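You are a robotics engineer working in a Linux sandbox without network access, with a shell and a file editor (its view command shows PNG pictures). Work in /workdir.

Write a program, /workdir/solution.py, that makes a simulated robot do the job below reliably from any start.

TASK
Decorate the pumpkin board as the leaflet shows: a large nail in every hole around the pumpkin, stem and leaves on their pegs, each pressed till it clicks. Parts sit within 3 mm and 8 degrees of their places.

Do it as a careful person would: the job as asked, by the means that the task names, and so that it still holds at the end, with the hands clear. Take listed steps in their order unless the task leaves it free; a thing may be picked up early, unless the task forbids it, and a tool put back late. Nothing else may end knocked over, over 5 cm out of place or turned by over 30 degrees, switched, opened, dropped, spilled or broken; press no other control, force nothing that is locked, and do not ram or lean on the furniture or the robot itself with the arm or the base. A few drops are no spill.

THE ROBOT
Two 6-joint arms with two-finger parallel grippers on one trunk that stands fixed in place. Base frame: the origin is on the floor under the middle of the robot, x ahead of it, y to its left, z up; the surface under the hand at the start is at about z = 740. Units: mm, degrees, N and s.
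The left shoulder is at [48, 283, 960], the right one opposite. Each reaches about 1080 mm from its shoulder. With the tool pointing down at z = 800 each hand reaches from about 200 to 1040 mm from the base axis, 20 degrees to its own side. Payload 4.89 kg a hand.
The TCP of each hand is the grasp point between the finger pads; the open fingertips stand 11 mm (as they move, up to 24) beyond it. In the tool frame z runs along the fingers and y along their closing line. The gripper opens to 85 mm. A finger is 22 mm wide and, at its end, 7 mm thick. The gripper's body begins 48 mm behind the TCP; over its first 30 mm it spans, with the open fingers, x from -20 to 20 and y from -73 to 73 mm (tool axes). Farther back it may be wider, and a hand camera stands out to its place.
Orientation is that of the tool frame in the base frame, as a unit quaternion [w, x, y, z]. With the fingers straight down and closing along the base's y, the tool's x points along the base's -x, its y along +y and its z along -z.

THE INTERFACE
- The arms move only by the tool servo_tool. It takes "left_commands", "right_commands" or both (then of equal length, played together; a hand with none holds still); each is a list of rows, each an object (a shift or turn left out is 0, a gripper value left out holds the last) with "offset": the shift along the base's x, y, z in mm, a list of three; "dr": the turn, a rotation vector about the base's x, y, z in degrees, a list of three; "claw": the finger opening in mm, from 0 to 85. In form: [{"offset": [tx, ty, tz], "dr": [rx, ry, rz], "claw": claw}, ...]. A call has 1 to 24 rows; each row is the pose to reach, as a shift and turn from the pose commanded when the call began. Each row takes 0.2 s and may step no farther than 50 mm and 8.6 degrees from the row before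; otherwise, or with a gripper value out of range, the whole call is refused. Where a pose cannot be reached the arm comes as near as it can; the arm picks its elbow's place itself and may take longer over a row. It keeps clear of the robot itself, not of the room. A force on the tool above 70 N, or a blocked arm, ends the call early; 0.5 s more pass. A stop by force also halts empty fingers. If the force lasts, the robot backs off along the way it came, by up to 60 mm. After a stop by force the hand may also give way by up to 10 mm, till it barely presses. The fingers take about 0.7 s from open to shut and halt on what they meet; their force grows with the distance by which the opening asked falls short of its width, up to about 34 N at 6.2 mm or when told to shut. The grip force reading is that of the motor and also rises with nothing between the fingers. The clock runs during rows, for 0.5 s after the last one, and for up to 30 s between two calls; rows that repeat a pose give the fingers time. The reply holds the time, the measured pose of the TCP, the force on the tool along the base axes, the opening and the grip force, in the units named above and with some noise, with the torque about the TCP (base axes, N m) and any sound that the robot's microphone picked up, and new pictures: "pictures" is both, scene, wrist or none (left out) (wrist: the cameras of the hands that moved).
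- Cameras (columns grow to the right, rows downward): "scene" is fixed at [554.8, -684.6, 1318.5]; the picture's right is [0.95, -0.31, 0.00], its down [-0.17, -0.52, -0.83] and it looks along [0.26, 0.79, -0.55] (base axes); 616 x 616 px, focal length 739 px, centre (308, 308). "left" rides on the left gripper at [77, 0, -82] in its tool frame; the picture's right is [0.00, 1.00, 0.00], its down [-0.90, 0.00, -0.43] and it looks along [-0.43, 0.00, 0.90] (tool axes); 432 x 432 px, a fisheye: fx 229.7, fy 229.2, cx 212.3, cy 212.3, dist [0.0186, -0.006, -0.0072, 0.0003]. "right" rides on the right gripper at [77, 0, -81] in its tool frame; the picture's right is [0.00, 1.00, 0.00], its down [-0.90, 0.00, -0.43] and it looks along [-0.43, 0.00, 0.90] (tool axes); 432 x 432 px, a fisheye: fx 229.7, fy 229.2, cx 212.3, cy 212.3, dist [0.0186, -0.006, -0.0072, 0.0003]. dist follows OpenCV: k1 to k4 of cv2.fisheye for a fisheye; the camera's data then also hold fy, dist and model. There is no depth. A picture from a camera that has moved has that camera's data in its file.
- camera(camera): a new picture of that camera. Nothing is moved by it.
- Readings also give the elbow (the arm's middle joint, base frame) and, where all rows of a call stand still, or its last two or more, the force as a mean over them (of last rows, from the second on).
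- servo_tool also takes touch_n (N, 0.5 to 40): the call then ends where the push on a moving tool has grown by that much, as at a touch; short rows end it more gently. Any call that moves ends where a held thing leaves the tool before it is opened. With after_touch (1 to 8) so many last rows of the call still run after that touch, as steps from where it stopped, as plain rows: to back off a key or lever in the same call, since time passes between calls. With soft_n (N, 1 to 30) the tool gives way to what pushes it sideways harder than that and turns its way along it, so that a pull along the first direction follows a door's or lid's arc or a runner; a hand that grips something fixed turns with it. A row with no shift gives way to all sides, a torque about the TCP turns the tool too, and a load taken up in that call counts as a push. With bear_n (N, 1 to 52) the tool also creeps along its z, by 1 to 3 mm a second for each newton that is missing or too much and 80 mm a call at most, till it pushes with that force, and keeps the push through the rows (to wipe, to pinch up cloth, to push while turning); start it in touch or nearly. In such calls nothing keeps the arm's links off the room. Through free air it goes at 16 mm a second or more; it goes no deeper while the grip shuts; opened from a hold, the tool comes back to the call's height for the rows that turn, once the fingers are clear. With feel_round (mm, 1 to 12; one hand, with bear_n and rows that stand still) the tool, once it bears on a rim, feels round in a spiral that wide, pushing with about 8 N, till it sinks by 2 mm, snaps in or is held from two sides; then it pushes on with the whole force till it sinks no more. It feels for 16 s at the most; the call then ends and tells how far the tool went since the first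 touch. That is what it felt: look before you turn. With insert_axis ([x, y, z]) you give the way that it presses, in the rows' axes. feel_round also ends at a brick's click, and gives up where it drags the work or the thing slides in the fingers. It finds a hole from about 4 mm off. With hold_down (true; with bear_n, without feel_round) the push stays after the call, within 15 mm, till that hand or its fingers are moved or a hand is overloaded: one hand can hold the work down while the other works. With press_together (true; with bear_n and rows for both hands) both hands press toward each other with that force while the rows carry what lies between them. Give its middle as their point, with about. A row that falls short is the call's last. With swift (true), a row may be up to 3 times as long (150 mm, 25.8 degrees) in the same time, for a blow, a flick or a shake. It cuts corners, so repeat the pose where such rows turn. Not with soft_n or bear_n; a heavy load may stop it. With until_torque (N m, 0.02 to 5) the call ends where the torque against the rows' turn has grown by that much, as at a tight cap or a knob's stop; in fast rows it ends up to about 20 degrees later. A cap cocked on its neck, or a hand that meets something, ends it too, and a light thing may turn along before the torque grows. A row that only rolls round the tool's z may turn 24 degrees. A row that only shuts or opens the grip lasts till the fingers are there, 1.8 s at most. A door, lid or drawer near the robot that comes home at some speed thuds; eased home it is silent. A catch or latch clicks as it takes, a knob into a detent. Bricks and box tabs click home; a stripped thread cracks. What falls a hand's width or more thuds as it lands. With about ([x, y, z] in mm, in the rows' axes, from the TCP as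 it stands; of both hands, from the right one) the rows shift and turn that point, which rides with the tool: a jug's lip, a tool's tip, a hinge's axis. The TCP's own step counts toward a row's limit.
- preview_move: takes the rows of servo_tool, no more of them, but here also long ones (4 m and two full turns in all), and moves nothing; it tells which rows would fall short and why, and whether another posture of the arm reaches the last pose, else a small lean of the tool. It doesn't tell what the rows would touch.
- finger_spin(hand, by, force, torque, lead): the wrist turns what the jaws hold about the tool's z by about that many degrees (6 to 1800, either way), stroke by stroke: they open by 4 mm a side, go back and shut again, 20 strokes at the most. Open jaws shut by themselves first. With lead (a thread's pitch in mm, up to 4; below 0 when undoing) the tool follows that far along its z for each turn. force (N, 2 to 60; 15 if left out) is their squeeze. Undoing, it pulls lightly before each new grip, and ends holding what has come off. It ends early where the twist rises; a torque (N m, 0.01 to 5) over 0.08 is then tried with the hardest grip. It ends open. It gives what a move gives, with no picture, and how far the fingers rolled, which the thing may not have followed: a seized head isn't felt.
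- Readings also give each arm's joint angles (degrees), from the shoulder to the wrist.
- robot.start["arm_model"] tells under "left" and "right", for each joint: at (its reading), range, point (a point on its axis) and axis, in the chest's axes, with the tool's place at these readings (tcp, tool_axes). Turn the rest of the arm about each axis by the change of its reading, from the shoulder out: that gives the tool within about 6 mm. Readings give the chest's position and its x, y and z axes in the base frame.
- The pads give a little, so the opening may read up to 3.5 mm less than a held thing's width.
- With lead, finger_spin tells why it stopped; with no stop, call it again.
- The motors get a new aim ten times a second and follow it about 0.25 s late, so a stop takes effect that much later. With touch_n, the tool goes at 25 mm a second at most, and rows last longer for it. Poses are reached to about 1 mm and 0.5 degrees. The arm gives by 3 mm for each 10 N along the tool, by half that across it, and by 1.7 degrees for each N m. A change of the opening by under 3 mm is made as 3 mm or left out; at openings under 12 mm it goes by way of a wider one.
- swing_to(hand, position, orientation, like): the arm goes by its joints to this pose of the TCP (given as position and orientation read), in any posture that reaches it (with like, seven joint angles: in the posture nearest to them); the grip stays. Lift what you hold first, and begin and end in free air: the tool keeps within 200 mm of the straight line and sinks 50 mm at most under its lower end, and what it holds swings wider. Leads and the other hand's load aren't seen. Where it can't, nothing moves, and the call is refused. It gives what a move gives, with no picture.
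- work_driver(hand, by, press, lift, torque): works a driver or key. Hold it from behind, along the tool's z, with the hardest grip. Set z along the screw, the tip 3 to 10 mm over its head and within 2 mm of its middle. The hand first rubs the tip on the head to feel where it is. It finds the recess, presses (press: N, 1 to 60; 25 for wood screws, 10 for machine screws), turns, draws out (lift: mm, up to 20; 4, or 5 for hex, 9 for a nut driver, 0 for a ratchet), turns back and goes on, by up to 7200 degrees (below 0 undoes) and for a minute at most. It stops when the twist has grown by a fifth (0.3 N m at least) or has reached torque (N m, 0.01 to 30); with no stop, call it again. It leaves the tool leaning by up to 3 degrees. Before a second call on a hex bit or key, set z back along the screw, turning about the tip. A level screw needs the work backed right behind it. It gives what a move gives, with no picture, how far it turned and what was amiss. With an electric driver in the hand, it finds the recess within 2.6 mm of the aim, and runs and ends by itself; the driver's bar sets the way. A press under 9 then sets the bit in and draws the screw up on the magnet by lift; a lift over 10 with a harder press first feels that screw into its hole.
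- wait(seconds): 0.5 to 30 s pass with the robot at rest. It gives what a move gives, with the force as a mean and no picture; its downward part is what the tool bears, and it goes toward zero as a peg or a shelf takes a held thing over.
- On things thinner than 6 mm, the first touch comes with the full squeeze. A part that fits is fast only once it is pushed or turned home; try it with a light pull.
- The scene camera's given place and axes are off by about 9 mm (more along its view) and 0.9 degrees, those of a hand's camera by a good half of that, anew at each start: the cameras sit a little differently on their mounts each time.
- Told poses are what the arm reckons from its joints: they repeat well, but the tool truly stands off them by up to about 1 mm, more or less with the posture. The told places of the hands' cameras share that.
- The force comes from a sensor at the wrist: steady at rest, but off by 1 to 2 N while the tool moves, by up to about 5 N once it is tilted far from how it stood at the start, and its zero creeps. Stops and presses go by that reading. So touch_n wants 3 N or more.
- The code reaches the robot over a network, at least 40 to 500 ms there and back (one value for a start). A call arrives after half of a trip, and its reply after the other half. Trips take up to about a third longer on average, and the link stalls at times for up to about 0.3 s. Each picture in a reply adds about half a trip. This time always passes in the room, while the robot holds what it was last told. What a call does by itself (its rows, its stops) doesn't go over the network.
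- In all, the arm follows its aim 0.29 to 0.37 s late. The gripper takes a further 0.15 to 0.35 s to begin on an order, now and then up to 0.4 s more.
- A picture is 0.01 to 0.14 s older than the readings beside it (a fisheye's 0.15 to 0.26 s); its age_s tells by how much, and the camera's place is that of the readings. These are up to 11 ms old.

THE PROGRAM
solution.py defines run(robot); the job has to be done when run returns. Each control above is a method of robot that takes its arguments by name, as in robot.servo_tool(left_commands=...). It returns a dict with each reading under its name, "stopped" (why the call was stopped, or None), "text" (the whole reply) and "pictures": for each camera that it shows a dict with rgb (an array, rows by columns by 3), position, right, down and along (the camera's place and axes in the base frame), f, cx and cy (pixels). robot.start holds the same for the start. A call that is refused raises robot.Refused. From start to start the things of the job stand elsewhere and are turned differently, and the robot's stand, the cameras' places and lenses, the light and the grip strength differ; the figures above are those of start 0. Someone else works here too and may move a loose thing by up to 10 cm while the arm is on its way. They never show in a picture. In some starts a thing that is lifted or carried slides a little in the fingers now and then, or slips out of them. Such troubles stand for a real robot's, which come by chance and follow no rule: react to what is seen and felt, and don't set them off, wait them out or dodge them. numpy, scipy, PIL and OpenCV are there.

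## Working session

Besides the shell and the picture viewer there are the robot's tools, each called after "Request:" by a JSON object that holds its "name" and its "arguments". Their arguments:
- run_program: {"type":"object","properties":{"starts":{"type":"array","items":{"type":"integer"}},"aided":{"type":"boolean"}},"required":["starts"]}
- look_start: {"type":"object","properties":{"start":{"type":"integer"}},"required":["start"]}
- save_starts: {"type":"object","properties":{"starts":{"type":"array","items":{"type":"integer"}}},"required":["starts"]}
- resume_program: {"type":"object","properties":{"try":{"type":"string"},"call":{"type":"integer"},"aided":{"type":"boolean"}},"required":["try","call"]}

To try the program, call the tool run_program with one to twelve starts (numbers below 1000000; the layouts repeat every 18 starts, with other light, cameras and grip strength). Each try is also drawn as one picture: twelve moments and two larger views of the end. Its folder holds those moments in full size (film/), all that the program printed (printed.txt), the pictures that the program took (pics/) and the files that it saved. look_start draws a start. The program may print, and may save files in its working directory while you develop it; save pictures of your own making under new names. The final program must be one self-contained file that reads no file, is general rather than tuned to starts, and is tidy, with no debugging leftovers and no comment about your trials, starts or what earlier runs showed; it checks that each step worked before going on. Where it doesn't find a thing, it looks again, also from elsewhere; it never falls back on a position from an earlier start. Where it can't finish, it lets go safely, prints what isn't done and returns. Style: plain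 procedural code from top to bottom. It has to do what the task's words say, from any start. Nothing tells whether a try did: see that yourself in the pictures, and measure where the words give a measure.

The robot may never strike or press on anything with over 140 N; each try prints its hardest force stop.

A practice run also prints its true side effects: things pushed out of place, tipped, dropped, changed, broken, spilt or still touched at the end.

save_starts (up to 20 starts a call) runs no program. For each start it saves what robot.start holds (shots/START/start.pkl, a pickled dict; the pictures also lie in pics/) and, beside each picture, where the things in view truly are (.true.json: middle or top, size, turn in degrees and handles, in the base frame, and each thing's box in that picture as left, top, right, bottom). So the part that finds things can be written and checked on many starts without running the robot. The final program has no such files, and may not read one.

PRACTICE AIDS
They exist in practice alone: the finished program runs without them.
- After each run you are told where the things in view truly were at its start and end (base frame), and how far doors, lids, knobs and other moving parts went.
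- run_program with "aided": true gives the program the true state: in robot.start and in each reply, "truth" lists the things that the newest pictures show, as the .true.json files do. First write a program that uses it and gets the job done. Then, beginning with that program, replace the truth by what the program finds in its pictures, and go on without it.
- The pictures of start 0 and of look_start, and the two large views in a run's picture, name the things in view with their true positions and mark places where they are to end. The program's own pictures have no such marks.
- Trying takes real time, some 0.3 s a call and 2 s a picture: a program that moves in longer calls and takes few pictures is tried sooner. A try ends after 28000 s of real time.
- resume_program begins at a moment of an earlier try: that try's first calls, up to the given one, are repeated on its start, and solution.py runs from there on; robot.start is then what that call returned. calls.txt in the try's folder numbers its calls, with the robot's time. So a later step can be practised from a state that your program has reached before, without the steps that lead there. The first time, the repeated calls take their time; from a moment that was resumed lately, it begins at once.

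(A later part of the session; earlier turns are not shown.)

```bash
cd /workdir; ls; ls dev src; wc -l src/*.py; cat dev/b.sh; cat src/00_head.py src/10_geom.py
```

```text
__pycache__
dev
pics
runs
shots
solution.py
src
start0
v
dev:
aloft.pkl
b.sh
base_015_start0.pkl
base_015_start11.pkl
base_015_start16.pkl
base_015_start3.pkl
base_015_start6.pkl
cal.pkl
cal1.py
cal2.py
cal7.pkl
cand0.pkl
cand1.pkl
cand10.pkl
cand11.pkl
cand12.pkl
cand13.pkl
cand14.pkl
cand15.pkl
cand16.pkl
cand17.pkl
cand2.pkl
cand3.pkl
cand4.pkl
cand5.pkl
cand6.pkl
cand7.pkl
cand8.pkl
cand9.pkl
conv.py
e1.py
e2.py
e3.py
e4.py
e5.py
e6.py
e7.py
e8.py
e9.py
ed.py
g1.py
g2.py
g3.py
g4.py
g5.py
h1.py
h2.py
h3.py
h4.py
h5.py
h6.py
h7.py
h8.py
heldpics.pkl
hook.py
i1.py
i10.py
i11.py
i2.py
i3.py
i4.py
i5.py
i6.py
i7.py
i8.py
i9.py
kin.py
lib.py
map0.pkl
map1.pkl
map10.pkl
map11.pkl
map12.pkl
map13.pkl
map14.pkl
map15.pkl
map16.pkl
map17.pkl
map2.pkl
map3.pkl
map4.pkl
map5.pkl
map6.pkl
map7.pkl
map8.pkl
map9.pkl
mk.sh
mkstate.py
mont.py
obs.pkl
off.py
p8.sh
par.sh
patcha.pkl
patchb.pkl
prop.py
r.sh
rect1.py
src_017
src_018
src_019_twohand
src_024
state34.pkl
state_019_start30.pkl
state_019_start33.pkl
state_019_start48.pkl
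state_021_start35.pkl
state_025_start66.pkl
sum.sh
t.py
t1.py
t10.py
t11.py
t12.py
t13.py
t14.py
t15.py
t16.py
t17.py
t18.py
t19.py
t2.py
t20.py
t3.py
t4.py
t5.py
t6.py
t7.py
t8.py
t9.py
tail.py
tail_drop.py
tail_hard.py
tail_pull.py
tail_res.py
tail_st.py
tail_st2.py
tail_up.py
things0.pkl
things1.pkl
things10.pkl
things11.pkl
things12.pkl
things13.pkl
things14.pkl
things15.pkl
things16.pkl
things17.pkl
things2.pkl
things3.pkl
things4.pkl
things5.pkl
things6.pkl
things7.pkl
things8.pkl
things9.pkl
truth.pkl
u1.py
u2.py
u3.py
u4.py
u5.py
u6.py
u7.py
u8.py
u9.py
vis.py
w1.py
w10.py
w11.py
w12.py
w2.py
w3.py
w4.py
w5.py
w6.py
w7.py
w8.py
w9.py
x1.py
x2.py
x3.py
x4.py
x5.py
x6.py
x7.py
x8.py
x9.py
y0.py
y1.py
y2.py
y3.py
z1.py

src:
00_head.py
10_geom.py
30_board.py
40_map.py
50_things.py
60_plan.py
65_grips.py
70_arm.py
75_survey.py
80_act.py
90_run.py
   47 src/00_head.py
  152 src/10_geom.py
  157 src/30_board.py
  227 src/40_map.py
  372 src/50_things.py
  171 src/60_plan.py
  193 src/65_grips.py
  141 src/70_arm.py
  161 src/75_survey.py
  312 src/80_act.py
  100 src/90_run.py
 2033 total
#!/bin/bash
cd /workdir; cat src/[0-8]*.py dev/hook.py "$@" > solution.py; python3 -m py_compile solution.py
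"""Decorates the pumpkin board: stem, leaves, the right eight nails, then the left eight.

Units are mm, degrees and N. A hand's attitude is (yaw, tilt): yaw about the vertical, tilt about
the fingers' closing line, positive where the hand's camera goes up.
"""
from functools import lru_cache
from itertools import islice, product

import cv2
import numpy as np
from scipy import ndimage
from scipy.optimize import least_squares
from scipy.spatial.transform import Rotation

HANDS = ('right', 'left')
SIDE = {'right': -1, 'left': 1}
OTHER = {'right': 'left', 'left': 'right'}
UP = np.array([0.0, 0.0, 1.0])

# The kit, in the board's frame: origin in the board's middle, the stem toward +y.
BOARD_HALF, BOARD_THICK = 125.0, 18.0
HOLES = np.array([
    (26.75, 53.2), (58.44, 44.05), (83.4, 20.77), (96.23, -10.18), (91.62, -43.75), (75.33, -73.31),
    (45.78, -88.27), (13.99, -94.16), (-19.61, -93.68), (-51.39, -91.79), (-79.91, -73.62),
    (-96.27, -43.92), (-97.33, -10.3), (-82.4, 20.4), (-60.0, 45.38), (-27.31, 54.77)])
PLANK_LINES = (-77.0, -25.0, 25.0, 72.5)
PUMPKIN_MIDDLE = np.array([0.0, -20.0])
PUMPKIN_RADII = np.array([
    102.2, 102.0, 101.6, 100.4, 98.3, 96.0, 93.9, 92.9, 88.4, 85.3, 82.0, 82.8, 81.8, 78.4, 74.8,
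    73.7, 74.9, 78.7, 83.0, 84.5, 86.6, 90.0, 93.2, 94.7, 95.7, 95.9, 96.9, 98.4, 100.7, 103.0,
    104.8, 105.7, 105.1, 104.8, 103.9, 103.2, 101.8, 99.7, 97.9, 95.5, 89.3, 89.7, 86.4, 82.1, 83.8,
    83.6, 81.5, 83.8, 87.3, 88.2, 88.3, 90.0, 94.8, 97.2, 98.3, 98.6, 99.4, 100.3, 100.9, 101.3])

PART_THICK, PEG_TALL, PEG_HALF = 12.0, 9.0, 4.0
PEGS = {'stem': np.array([-0.5, 73.4]), 'yellow leaf': np.array([-53.4, 82.3]), 'green leaf': np.array([39.6, 85.4])}
STEM_CORNERS = np.array([
    (-14.3, 60.2), (13.5, 60.2), (11.8, 76), (7.8, 93), (0.5, 106.5), (-10.8, 114.5), (-24.5, 112.3),
    (-31.3, 102.4), (-23.5, 97.5), (-16.5, 101.3), (-10.3, 95.2), (-9.7, 79)])
LEAF_ENDS = {'yellow leaf': np.array([(-36.7, 79.5), (-99.5, 92.2)]), 'green leaf': np.array([(22.8, 81.4), (84.8, 96.0)])}
LEAF_HALF_WIDTHS = np.array([0, 8.5, 13.4, 15.8, 16.9, 16.8, 16.4, 14.5, 12.8, 10.2, 7.3, 4.0, 0])
BLOCK = np.array([(-74, -36), (74, -36), (74, 36), (-74, 36)], float)
SQUARE = np.array([(-1, -1), (1, -1), (1, 1), (-1, 1)], float)
NAIL_LENGTH, HEAD_BACK, HEAD_RADIUS, NAIL_SLOPE, NAIL_STANDS = 39.0, 19.0, 5.5, 6.0, 28.0

SURE = 0.5  # The score from which on something seen is taken for real.
S = {}  # All that is known of the robot, the table and the job so far.


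# ---------------------------------------------------------------- geometry and cameras

def turn(vector):
    return Rotation.from_rotvec(np.asarray(vector, float), degrees=True).as_matrix()


def attitude(yaw, tilt):
    """The tool's axes, as columns."""
    yaw, tilt = np.broadcast_arrays(np.radians(yaw), np.radians(tilt))
    c, s, ct, st = np.cos(yaw), np.sin(yaw), np.cos(tilt), np.sin(tilt)
    rows = [-c * ct, -s, -c * st, -s * ct, c, -s * st, st, 0 * st, -ct]
    return np.stack(rows, -1).reshape(yaw.shape + (3, 3))


def wrap(angle):
    return (angle + 180) % 360 - 180


def along(heading):
    a = np.radians(heading)
    return np.stack([np.cos(a), np.sin(a)], -1)


def heading_of(vector):
    return np.degrees(np.arctan2(vector[1], vector[0]))


def placed(pose, points):
    """Points of a thing's own frame in the base frame; pose is (x, y, yaw)."""
    c, s = along(pose[2])
    return np.asarray(points, float) @ np.array([[c, s], [-s, c]]) + pose[:2]


def at_height(points, z):
    points = np.asarray(points, float)
    return np.concatenate([points[..., :2], np.zeros_like(points[..., :1]) + np.asarray(z)[..., None]], -1)


def normals_of(outline):
    tangent = np.roll(outline, -1, 0) - np.roll(outline, 1, 0)
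    return np.c_[tangent[:, 1], -tangent[:, 0]] / np.linalg.norm(tangent, axis=1)[:, None]


def edge_points(outline, spacing):
    """Points along the sides of an anticlockwise outline, with their outward normals."""
    points, normals = [], []
    for a, b in zip(outline, np.roll(outline, -1, 0)):
        length = np.linalg.norm(b - a)
        n = max(1, round(length / spacing))
        points += [a + (b - a) * (k + 0.5) / n for k in range(n)]
        normals += [np.array([b[1] - a[1], a[0] - b[0]]) / length] * n
    return np.array(points), np.array(normals)


def camera_of(pic, mount=None):
    """The camera's place and axes, corrected for how it truly sits on its mount."""
    mount = S['mount'][pic['hand']] if mount is None else mount
    key = tuple(mount)
    if pic.get('key') != key:
        pic['key'] = key
        pic['camera'] = pic['place'] + pic['axes'] @ mount[:3], pic['axes'] @ turn(mount[3:])
    return pic['camera']


def stretch(pic, angle):
    k, a = pic['dist'], angle * angle
    return 1 + a * (k[0] + a * (k[1] + a * (k[2] + a * k[3])))


def project(pic, points, mount=None):
    place, axes = camera_of(pic, mount)
    q = (np.asarray(points, float) - place) @ axes
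    r = np.hypot(q[..., 0], q[..., 1]) + 1e-9
    angle = np.minimum(np.arctan2(r, q[..., 2]), 1.45)
    s = angle * stretch(pic, angle) / r
    return np.stack([pic['cx'] + pic['f'] * s * q[..., 0], pic['cy'] + pic['fy'] * s * q[..., 1]], -1)


def sample(pic, points, layer, blend=cv2.INTER_LINEAR):
    """A layer of the picture's size, read where the picture shows these points."""
    uv = project(pic, points).astype(np.float32)
    shape = uv.shape[:-1]
    flat = uv.reshape(-1, 2)
    padded = np.concatenate([flat, np.zeros((-len(flat) % 512, 2), np.float32)]).reshape(-1, 512, 2)
    out = cv2.remap(layer, padded, None, blend)
    return out.reshape(-1, *out.shape[2:])[:len(flat)].reshape(shape + out.shape[2:])


def mixed(pic, shares):
    """A layer of so much of the picture's red, green and blue."""
    return cv2.transform(pic['rgb'].astype(np.float32), np.array([shares], np.float32))


def visible(pic, points):
    return sample(pic, points, pic['clear'], cv2.INTER_NEAREST) > 0


def grid(middle, half, step):
    """A square of points; columns run along x, rows along y."""
    a = np.arange(-round(half / step), round(half / step) + 1) * step
    return np.stack(np.meshgrid(a, a), -1) + middle[:2]


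def fingertip(opening):
    return np.sqrt(57.5 ** 2 - (opening / 2 - 5.5) ** 2) - 33.0


def finger_boxes(opening):
    """The fingers and their links as boxes (x0, x1, y0, y1, z0, z1) in the tool frame."""
    y, tip = opening / 2, fingertip(opening)
    boxes = [(-11, 11, y, y + 7, tip - 36, tip), (-8, 8, y, y + 13.5, tip - 36, tip - 5),
             (-19, 19, y, y + 16, tip - 54, tip - 36), (-14, 14, y + 10, y + 32, -95, tip - 42)]
    return boxes + [(x0, x1, -y1, -y0, z0, z1) for x0, x1, y0, y1, z0, z1 in boxes]


def corners_of(box):
    return np.array([(x, y, z) for x in box[:2] for y in box[2:4] for z in box[4:]], float)


def hull_of(pic, points):
    return cv2.convexHull(np.round(project(pic, points)).astype(np.int32))


def prepare(raw, hand, position, axes, opening):
    """A picture with its layers, and with the fingers and the lens's rim masked."""
    rgb = np.asarray(raw['rgb'], np.float32)
    u, _, vt = np.linalg.svd(np.array([raw['right'], raw['down'], raw['along']], float).T)
    logs = np.log(cv2.GaussianBlur(rgb, (0, 0), 0.8) + 8)
    glare = np.clip((rgb.mean(2) - 215) / 25, 0, 1)
    pic = dict(hand=hand, place=np.array(raw['position'], float), axes=u @ vt, tool=(position, axes), opening=opening,
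               rgb=rgb.astype(np.uint8), grey=rgb.mean(2), hue=np.dstack([logs[..., :2] - logs[..., 1:], glare]),
               **{k: raw[k] for k in ('f', 'fy', 'cx', 'cy', 'dist')})
    mask_fingers(pic)
    return pic


def mask_fingers(pic):
    position, axes = pic['tool']
    rows, columns = np.indices(pic['grey'].shape)
    hidden = (np.hypot(columns - pic['cx'], rows - pic['cy']) > 1.08 * pic['f']).astype(np.uint8)
    hidden[[0, -1]] = hidden[:, [0, -1]] = 1
    y = pic['opening'] / 2
    shapes = [corners_of(box) for box in finger_boxes(pic['opening'])]
    shapes.append(corners_of((-25, 25, -75, 75, -90, -66)))
    for side in (-1, 1):
        shapes.append(np.r_[corners_of((-19, 19, side * 5, side * 20, -80, -72)),
                            corners_of((-19, 19, side * y, side * (y + 16), -40, -30))])
    for shape in shapes:
        cv2.fillConvexPoly(hidden, hull_of(pic, shape @ axes.T + position), 1)
    pic['clear'] = 1 - cv2.dilate(hidden, np.ones((7, 7), np.uint8))
```

```bash
cd /workdir; cat src/80_act.py
```

```text
# ---------------------------------------------------------------- taking and laying down

LOOK_OPENING = 50


def middle_of(thing):
    return shapes_of(thing)[0][0].mean(0)


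def find_again(thing, pics):
    """The thing as the pictures show it at or near its old place, or None."""
    middle = middle_of(thing)
    for block in S['blocks']:
        follow_block(block, pics)
    if thing['name'] != 'nail':
        return find_part(thing['name'], pics, grid(middle, 80, 2.0))
    found = find_standing_nails(pics) if thing['stance'] == 'standing' else find_loose_nails(pics, grid(middle, 50, 1.0), 0.3)
    others = [other for other in S['loose'] if other is not thing and other['name'] == 'nail' and other['score'] > SURE]
    found = [nail for nail in found if nail['stance'] == thing['stance'] and np.linalg.norm(nail['pose'][:2] - middle) < 35
             and not any(same_nail(nail['pose'], other['pose']) for other in others)]
    return max(found, key=lambda nail: nail['score'] + 0.2 * same_nail(nail['pose'], thing['pose']), default=None)


def examine(hand, thing, pics):
    """Updates the thing from the pictures, and from views all round it where they leave a doubt; forgets it if it is gone."""
    found = find_again(thing, pics) if pics else None
    if not (found and found['score'] > SURE and found['lead'] > 0.25 and abs(wrap(found['pose'][2] - thing['pose'][2])) < 90):
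        note('doubt', found and (found['pose'], round(float(found['score']), 2), round(float(found['lead']), 2)))
        pics = pics + look_over(hand, [middle_of(thing) + 30 * along(bearing) for bearing in (0, 120, 240)], 115)
        found = find_again(thing, pics) if pics else None
    note('look', thing['name'], thing['pose'], thing['score'], '->', found and (found['pose'], round(float(found['score']), 2), round(float(found['lead']), 2)))
    if found:
        thing.update(found, examined=True)
    else:
        if thing['score'] > SURE:
            S['search'] = [spot for spot in (thing.get('origin'), thing['pose'][:2]) if spot is not None]
        forget(thing)
    return bool(found)


def look_before_grip(hand, thing, grip):
    """Pictures of the thing with the hand turned as it is to grip."""
    room, pose = obstacles(hand), grip_pose(hand, thing, grip)
    opening = max(LOOK_OPENING, grip['opening'] + 8)
    pics = look_over(hand, [middle_of(thing)], 125, [(*pose[3:], 0)], opening) or look_over(hand, [middle_of(thing)], 125)
    for width in (opening, grip['opening']):
        over = hover(hand, pose, width, room)
        if over is not None and travel(hand, over, width, room):
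            return pics + [look(hand)]
    return pics


def draw_out(hand, nail):
    """Pulls the gripped nail from its block, or rocks it out if the block comes along; returns whether that has stayed."""
    start, block = S['pose'][hand], min(S['blocks'], key=lambda pose: np.linalg.norm(pose[:2] - nail['pose'][:2]))
    rocking = [moved(start, np.r_[1.5 * along(170 * k), 0.45 * k]) for k in range(32) for _ in range(3)]
    for rows in ([raised(start, 8)], rocking):
        follow(hand, rows + [raised(start, 16)] * 3)
        if follow_block(block, [look(hand)]):
            return True
        lower(hand, 16, 5.0, 1.0)
    return False


def grasp(hand, thing, grip, load):
    """Shuts the fingers on the thing; it counts as held if they have it as planned, else they open again."""
    low = S['pose'][hand][2] - S['table'][hand] - thing['foot']
    try:
        width = set_fingers(hand, 0)
        note('width', width, S['reading'][hand + '_gripper_force'])
        as_planned = width > 8 if grip['kind'] == 'askew' else abs(width - grip['width']) < 2.6
        if as_planned and (width > 1 or grip['kind'] == 'faces') and (thing['stance'] != 'standing' or draw_out(hand, thing)):
            S['held'] = dict(thing=dict(thing), grip=grip, load=load, width=width, low=low, tries=0)
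            forget(thing)
    finally:
        if not S['held']:
            set_fingers(hand, grip['opening'])


def take(hand, thing, grip):
    """Grips the thing and lifts it; returns whether the fingers hold it as planned."""
    if not can_grip(hand, thing, grip, obstacles(hand, thing, thing['foot']), 'tight'):
        note('cannot grip')
        return False
    room, pose, load = obstacles(hand), grip_pose(hand, thing, grip), load_of(hand, thing, grip)
    over = hover(hand, pose, grip['opening'], room, load)
    if over is None or not travel(hand, over, grip['opening'], room):
        note('no way to grip')
        return False
    pose = unwound(hand, pose)
    ends = carried(pose, hand_points(round(grip['opening']))[0])
    if grip['kind'] == 'faces':
        floor, reach = 0.8, 2.3
    elif thing['stance'] != 'lying':
        floor, reach = 0.0, 0.0
    else:
        floor = ends[:, 2].min() - S['table'][hand] - thing['foot']
        reach = floor + 2.5
    touched = lower(hand, over[2] - pose[2] - 4, 6.0, 4.0) or lower(hand, 4 + reach)
    height = S['pose'][hand][2] - pose[2] + floor
    note('take', hand, grip['kind'], grip['tilt'], grip['yaw'], grip['point'], 'touched', touched, height, measured(hand)[0] - pose[:3])
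    if height < 2.5:
        rise(hand, max(floor, 0.4) if touched else reach)
        grasp(hand, thing, grip, load)
    rise(hand, over[2] - S['pose'][hand][2], 5.0)
    return bool(S['held'])


def check_grip(hand):
    held, width = S['held'], opening_of(hand)
    if abs(width - held['width']) > 1.5:
        held['width'] = width
        if width < 1:
            lose(hand)
        raise RuntimeError(f"the {held['thing']['name']} has slipped")


def carry(hand, goal):
    if not travel(hand, goal, None, obstacles(hand)):
        raise RuntimeError(f"there is no way to carry the {S['held']['thing']['name']}")
    check_grip(hand)


def let_go(hand, lift=30):
    set_fingers(hand, max(S['held']['grip']['opening'], opening_of(hand) + 6))
    S['held'] = None
    rise(hand, lift, 6.0)


def put_down_here(hand):
    """Lowers the held thing onto whatever is under it."""
    lower(hand, S['pose'][hand][2] - S['table'][hand], 4.0, 2.5)
    S['search'] = [S['pose'][hand][:2]]
    let_go(hand)


def lay_down(hand, goal):
    """Lays the held thing on a free spot, turned so that it is easy to take."""
    held = S['held']
    thing, grip = held['thing'], dict(held['grip'], **held['grip'].get('laid', {}))
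    held['tries'] += 1
    lying = plan_rest(hand, thing, grip, goal) if held['tries'] < 3 else None
    if lying is None:
        put_down_here(hand)
        return
    pose = grip_pose(hand, lying, grip)
    carry(hand, raised(pose, 35))
    lower(hand, 28, 5.0, 3.0) or lower(hand, 7.5)
    note('laid', lying['pose'], S['pose'][hand][2] - pose[2], opening_of(hand))
    let_go(hand)
    S['loose'].append(dict(lying, score=1.0, origin=thing['pose'][:2]))


# ---------------------------------------------------------------- setting things into the board

PROBES = ((0, 0), (1.8, 0), (-1.8, 0), (0.9, 1.6), (-0.9, -1.6), (0.9, -1.6), (-0.9, 1.6), (3.6, 0), (-3.6, 0))


def over_pumpkin(hand, hole):
    """Brings the held nail over the pumpkin's middle, turned as the hole needs it, and finds the board from there."""
    for _ in range(3):
        yaws = setting_yaws(hand, hole, obstacles(hand))
        if not yaws:
            break
        middle = placed(S['board'], PUMPKIN_MIDDLE) - 20 * along(yaws[0])
        carry(hand, nail_pose(hand, middle, 14, yaws[0]))
        before = S['board']
        if not follow_board(look(hand)):
            find_board(hand)
        elif np.abs(S['board'] - before).max() < 5:
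            return middle, S['pose'][hand][3]
    raise RuntimeError('there is no way to the hole')


def set_nail(hand, hole):
    """Feels the held nail into the hole and pushes it down."""
    middle, yaw = over_pumpkin(hand, hole)
    note('board', S['board'])
    if not (lower(hand, 8, 5.0, 2.0) or lower(hand, 11)):
        raise RuntimeError('the nail does not reach the board')
    drop = S['pose'][hand][2] - nail_pose(hand, middle, 0, yaw)[2]
    S['note'] = dict(hole=hole, drop=drop)
    tip = HELD_TIP + drop * NAIL_AXIS
    S['held']['load'] = np.linspace(HELD_HEAD, tip, 10)
    rise(hand, 9)
    spot = placed(S['board'], HOLES[hole])
    carry(hand, nail_pose(hand, spot, 8, yaw, tip))
    seen = follow_board(look(hand), fit_board)
    note('nail', hole, 'yaw', yaw, 'drop', drop, seen, placed(np.r_[0, 0, -yaw], placed(S['board'], HOLES[hole]) - spot))
    spot = placed(S['board'], HOLES[hole])
    for offset in PROBES:
        flat = nail_pose(hand, placed(np.r_[spot, yaw], offset), 0, yaw, tip)
        glide(hand, raised(flat, 2.5))
        lower(hand, 7, 3.0, 0.5)
        depth = flat[2] - S['pose'][hand][2]
        note('probe', offset, depth, placed(np.r_[0, 0, -yaw], (measured(hand)[0] - flat[:3])[:2]))
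        if depth > 1.0:
            check_grip(hand)
            S['set'].append(hole)
            lower(hand, 21 - depth, 17.0, 0.8)
            note('pushed', flat[2] - measured(hand)[0][2], placed(np.r_[0, 0, -yaw], (measured(hand)[0] - flat[:3])[:2]), S['clicked'], S['reading'][hand + '_wrist_force'])
            return
        rise(hand, 2.5)
    rise(hand, 10)


def held_part(hand, pic, guess):
    """The held part's pose as the picture shows it."""
    name = S['held']['thing']['name']
    foot = measured(hand)[0][2] - S['table'][hand] - S['held']['low']
    pose, agreement = fit_outline([pic], part_outline(name), guess, foot, PART_THICK, 2, tint=0.6)
    note('held', pose - guess, agreement)
    if agreement < 0.4:
        raise RuntimeError(f'the {name} has shifted in the fingers')
    return pose


def set_part(hand, name):
    """Works the held part onto its peg and pushes it down."""
    grip = S['held']['grip']
    attitudes = [(*grip_pose(hand, on_board(name), grip)[3:], 0)]
    pics = look_over(hand, [placed(S['board'], PUMPKIN_MIDDLE)], 165, attitudes, S['held']['width'])
    if not (pics and follow_board(pics[0])):
        find_board(hand)
    home = grip_pose(hand, on_board(name), grip)
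    home[2] = board_top(hand) + S['held']['low']
    carry(hand, raised(home, 30))
    home, part = unwound(hand, home), on_board(name)['pose']
    for height in (14, 11.5):
        pic = look(hand)
        seen = follow_board(pic, fit_board)
        error = (measured(hand)[0] - home[:3])[:2]
        part = held_part(hand, pic, part + np.r_[error, 0])
        goal = on_board(name)['pose']
        spin = wrap(goal[2] - part[2])
        note('part', name, goal - part, seen, S['board'])
        home = np.r_[placed(np.r_[goal[:2], spin], home[:2] + error - part[:2]), home[2], home[3] + spin, home[4]]
        part = goal
        glide(hand, raised(home, height))
    lower(hand, 6, 3.0, 0.4)
    note('touch', S['pose'][hand][2] - home[2], measured(hand)[0] - home[:3])
    for radius in (0.8, 1.4, 2.0, 2.6, None):
        height = S['pose'][hand][2] - home[2]
        if height < PEG_TALL - 1.6:
            check_grip(hand)
            S['set'].append(name)
            lower(hand, height + 7, 17.0, 0.7)
            note('pushed', measured(hand)[0] - home[:3], S['clicked'], S['reading'][hand + '_wrist_force'])
            if S['clicked'] or S['pose'][hand][2] - home[2] < 3:
                return
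            S['set'].remove(name)
            break
        if radius:
            top = raised(home, height - 1.3)
            spiral = [moved(top, np.r_[(radius - 0.6 + a / 1200) * along(a), 0]) for a in np.linspace(0, 720, 20)]
            follow(hand, [top, *spiral, top, top])
            lower(hand, 3, 3.0, 0.4)
            note('wiggled', radius, S['pose'][hand][2] - home[2], measured(hand)[0] - home[:3])
    rise(hand, 20)


def place_of(goal):
    """Where the thing for this goal stands, and how high its top is over the board."""
    return (placed(S['board'], PEGS[goal]), PART_THICK) if goal in PEGS else (placed(S['board'], HOLES[goal]), NAIL_STANDS)


def is_on_peg(hand, name):
    spot = place_of(name)[0]
    pics = look_over(hand, [spot], 150)
    part = find_part(name, pics, grid(spot, 80, 2.0)) if pics else None
    note('on peg', part and part['pose'] - on_board(name)['pose'])
    return bool(part) and np.linalg.norm(part['pose'][:2] - spot) < 5 and abs(wrap(part['pose'][2] - S['board'][2])) < 12


def press_home(hand, goal):
    """Presses on the set thing with the shut fingers till it clicks; returns how high it then stands, or None."""
    spot, top = place_of(goal)
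    room = obstacles(hand)
    poses = np.array([pose_for(np.array([0, 0, fingertip(0)]), np.r_[spot, board_top(hand) + top], yaw, tilt)
                      for yaw in range(-180, 180, 15) for tilt in (0, -8, 8, -16, 16, -25, 25)])
    costs = strain(hand, raised(poses, 25)) + np.abs(poses[:, 4]) / 4 + np.abs(wrap(poses[:, 3] - S['pose'][hand][3])) / 90
    for pose in poses[np.argsort(costs)[:20]]:
        if is_clear(hand, raised(pose, 6)[None], 0, room)[0] and travel(hand, raised(pose, 25), 0, room):
            touched = lower(hand, 13, 6.0, 3.0) or lower(hand, 15)
            touched &= goal not in PEGS or S['pose'][hand][2] - pose[2] < PEG_TALL - 3
            rest = S['reading'][hand + '_wrist_force'][2]
            note('press touch', touched, measured(hand)[0] - pose[:3], rest)
            for _ in range(12):
                if touched and not S['clicked'] and S['reading'][hand + '_wrist_force'][2] - rest < 47:
                    rise(hand, -2.5, 0.8)
                    note('press', measured(hand)[0] - pose[:3], S['reading'][hand + '_wrist_force'], S['clicked'])
            height = measured(hand)[0][2] - pose[2]
            rise(hand, pose[2] + 25 - S['pose'][hand][2], 5.0)
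            return height if touched else None
    raise RuntimeError('there is no way to press')


def finish(hand, goal):
    """Lets go of the set thing and sees to it that it has clicked."""
    if S['held']:
        let_go(hand, 25)
    height = 0.0
    if not S['clicked']:
        find_board(hand)
        height = press_home(hand, goal) if goal not in PEGS or is_on_peg(hand, goal) else None
    if height is None:
        S['set'].remove(goal)
        S['search'] = [place_of(goal)[0]]
    elif S['clicked'] or height < 0.6:
        S['done'].append(goal)
```

```bash
cd /workdir; cat src/90_run.py; cat dev/tail.py dev/hook.py
```

```text
# ---------------------------------------------------------------- the job

GOALS = [*PEGS, *range(len(HOLES))]


def things_for(goal):
    return [thing for thing in S['loose'] if thing['name'] == (goal if goal in PEGS else 'nail')]


def choose(goal, least):
    """The thing to take next and how, or None. Nails beside the board go first, while it is still bare."""
    def rank(thing):
        handy = 'origin' in thing and not thing['failed']
        return np.linalg.norm(thing['pose'][:2] - S['board'][:2]) / 5000 + 0.2 * len(thing['failed']) - min(thing['score'], SURE) - handy

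    for thing in sorted(things_for(goal), key=rank):
        if thing['score'] > least and len(thing['failed']) < 10 * thing['score'] - 2:
            plan = plan_pick(thing, goal)
            if plan:
                return thing, *plan[1:]
            note('no plan', thing['pose'], thing['score'])
    return None


def fetch(goal, thing, hand, grip, direct):
    """Takes the thing, and sets it into its place if the grip allows that."""
    note('GOAL', goal, hand, grip['kind'], grip['tilt'], direct)
    activate(hand)
    S['clicked'] = False
    thing['failed'].append(grip_key(hand, grip))
    if examine(hand, thing, look_before_grip(hand, thing, grip)) and take(hand, thing, grip) and direct:
        (set_part if goal in PEGS else set_nail)(hand, goal)


def check_on(things):
    thing = max(things, key=lambda thing: thing['score'])
    thing['examined'] = True
    examine('left' if thing['pose'][1] > 0 else 'right', thing, [])


def advance(goal):
    """Does the next thing that the goal needs; returns False where nothing is left to try."""
    hand, things = S['active'], things_for(goal)
    unchecked = [thing for thing in things if not thing.get('examined')]
    doubtful = [thing for thing in unchecked if thing['score'] <= SURE]
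    if goal in S['set']:
        finish(hand, goal)
    elif S['held']:
        lay_down(hand, goal)
    elif S['search']:
        note('search', S['search'][-1])
        if search_around(hand, S['search'].pop()):
            S['search'] = []
    elif doubtful and sum(thing['score'] > SURE for thing in things) < len(GOALS) - len(S['set']):
        check_on(doubtful)
    elif choice := choose(goal, SURE):
        fetch(goal, *choice)
    elif unchecked:
        check_on(unchecked)
    elif choice := choose(goal, 0.3):
        fetch(goal, *choice)
    elif S['surveys'].count(len(S['set'])) < 3:
        survey()
    else:
        return False
    return True


def withdraw():
    if S['held']:
        put_down_here(S['active'])
    for hand in HANDS:
        park(hand)


def run(robot):
    S.update(robot=robot, reading=robot.start, clicked=False, told={}, pose={}, active=None, held=None, loose=[], search=[],
             set=[], done=[], calibrated=[], surveys=[], mount={hand: np.zeros(6) for hand in HANDS},
             table={hand: 740.0 for hand in HANDS}, **{'table hue': {}})
    troubles = (RuntimeError, ValueError, IndexError, robot.Refused)
    for hand in HANDS:
        take_bearings(hand)
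    for hand in HANDS:
        glide(hand, parked(hand))
    for goal in GOALS:
        for _ in range(80):
            try:
                if goal in S['done'] or not advance(goal):
                    break
            except troubles as trouble:
                note('TROUBLE', repr(trouble), traceback.format_exc().split('File')[-1].replace('\n', ' ')[-150:] if not isinstance(trouble, RuntimeError) else '')
    for _ in range(3):
        try:
            withdraw()
        except troubles as trouble:
            print(trouble)
    missing = [goal if goal in PEGS else f'nail {goal + 1}' for goal in GOALS if goal not in S['done']]
    print('Not done: ' + ', '.join(missing) if missing else 'Done: every part and nail has clicked home.')
_run=run
def run(robot):
    import resource
    t=time.process_time()
    try: _run(robot)
    finally:
        dump(); print('cpu',round(time.process_time()-t),'MB',resource.getrusage(resource.RUSAGE_SELF).ru_maxrss//1024,'pics',len(LOG),'surveys',S.get('surveys'),'trouble',sum('TROUBLE' in n for n in NOTES))

# ---- dev only
import pickle, time, traceback
np.set_printoptions(precision=2, suppress=True, linewidth=200)
LOG=[]
_call=call
def call(name, **kw):
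    r=_call(name,**kw); S['n']=S.get('n',0)+1
    extra=[l[:260] for l in r['text'].split('\n') if not l.startswith(('stops so far','left_','right_','time','chest','left joints','right joints')) and l.strip()]
    if name=='camera':
        h=kw['camera']; pic=dict(r['pictures'][h]); pic['rgb']=np.asarray(pic['rgb'],np.uint8); pic['cam']=h; pic['n']=S['n']
        import inspect; pic['tag']='/'.join(f.function for f in inspect.stack()[2:5])
        pic['state']={k:v for k,v in S['reading'].items() if k not in ('pictures','arm_model','truth')}; pic['truth']=r.get('truth')
        pic['S']=pickle.dumps({k:S.get(k) for k in ('board','set','done','held','blocks','loose','note')})
        LOG.append(S['n'])
        with open('log.seq','ab') as f: pickle.dump(pic,f)
        open('notes.txt','w').write('\n'.join(NOTES)+'\n')
    else:
        extra=[l for l in extra if 'as much as was asked' not in l and not l.startswith('stops so far') and l!='heard: snap']
        if extra: note('TEXT',*extra)
    return r
NOTES=[]
def note(*a):
    NOTES.append(f"{S.get('n',0)} t{S['reading']['time']:.0f} "+' '.join(f'{x:.2f}' if isinstance(x,(float,np.floating)) else str(x) for x in a))
def dump():
    open('notes.txt','w').write('\n'.join(NOTES)+'\n')
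    pickle.dump({k:v for k,v in S.items() if k not in ('robot','reading')},open('S.pkl','wb'))
```

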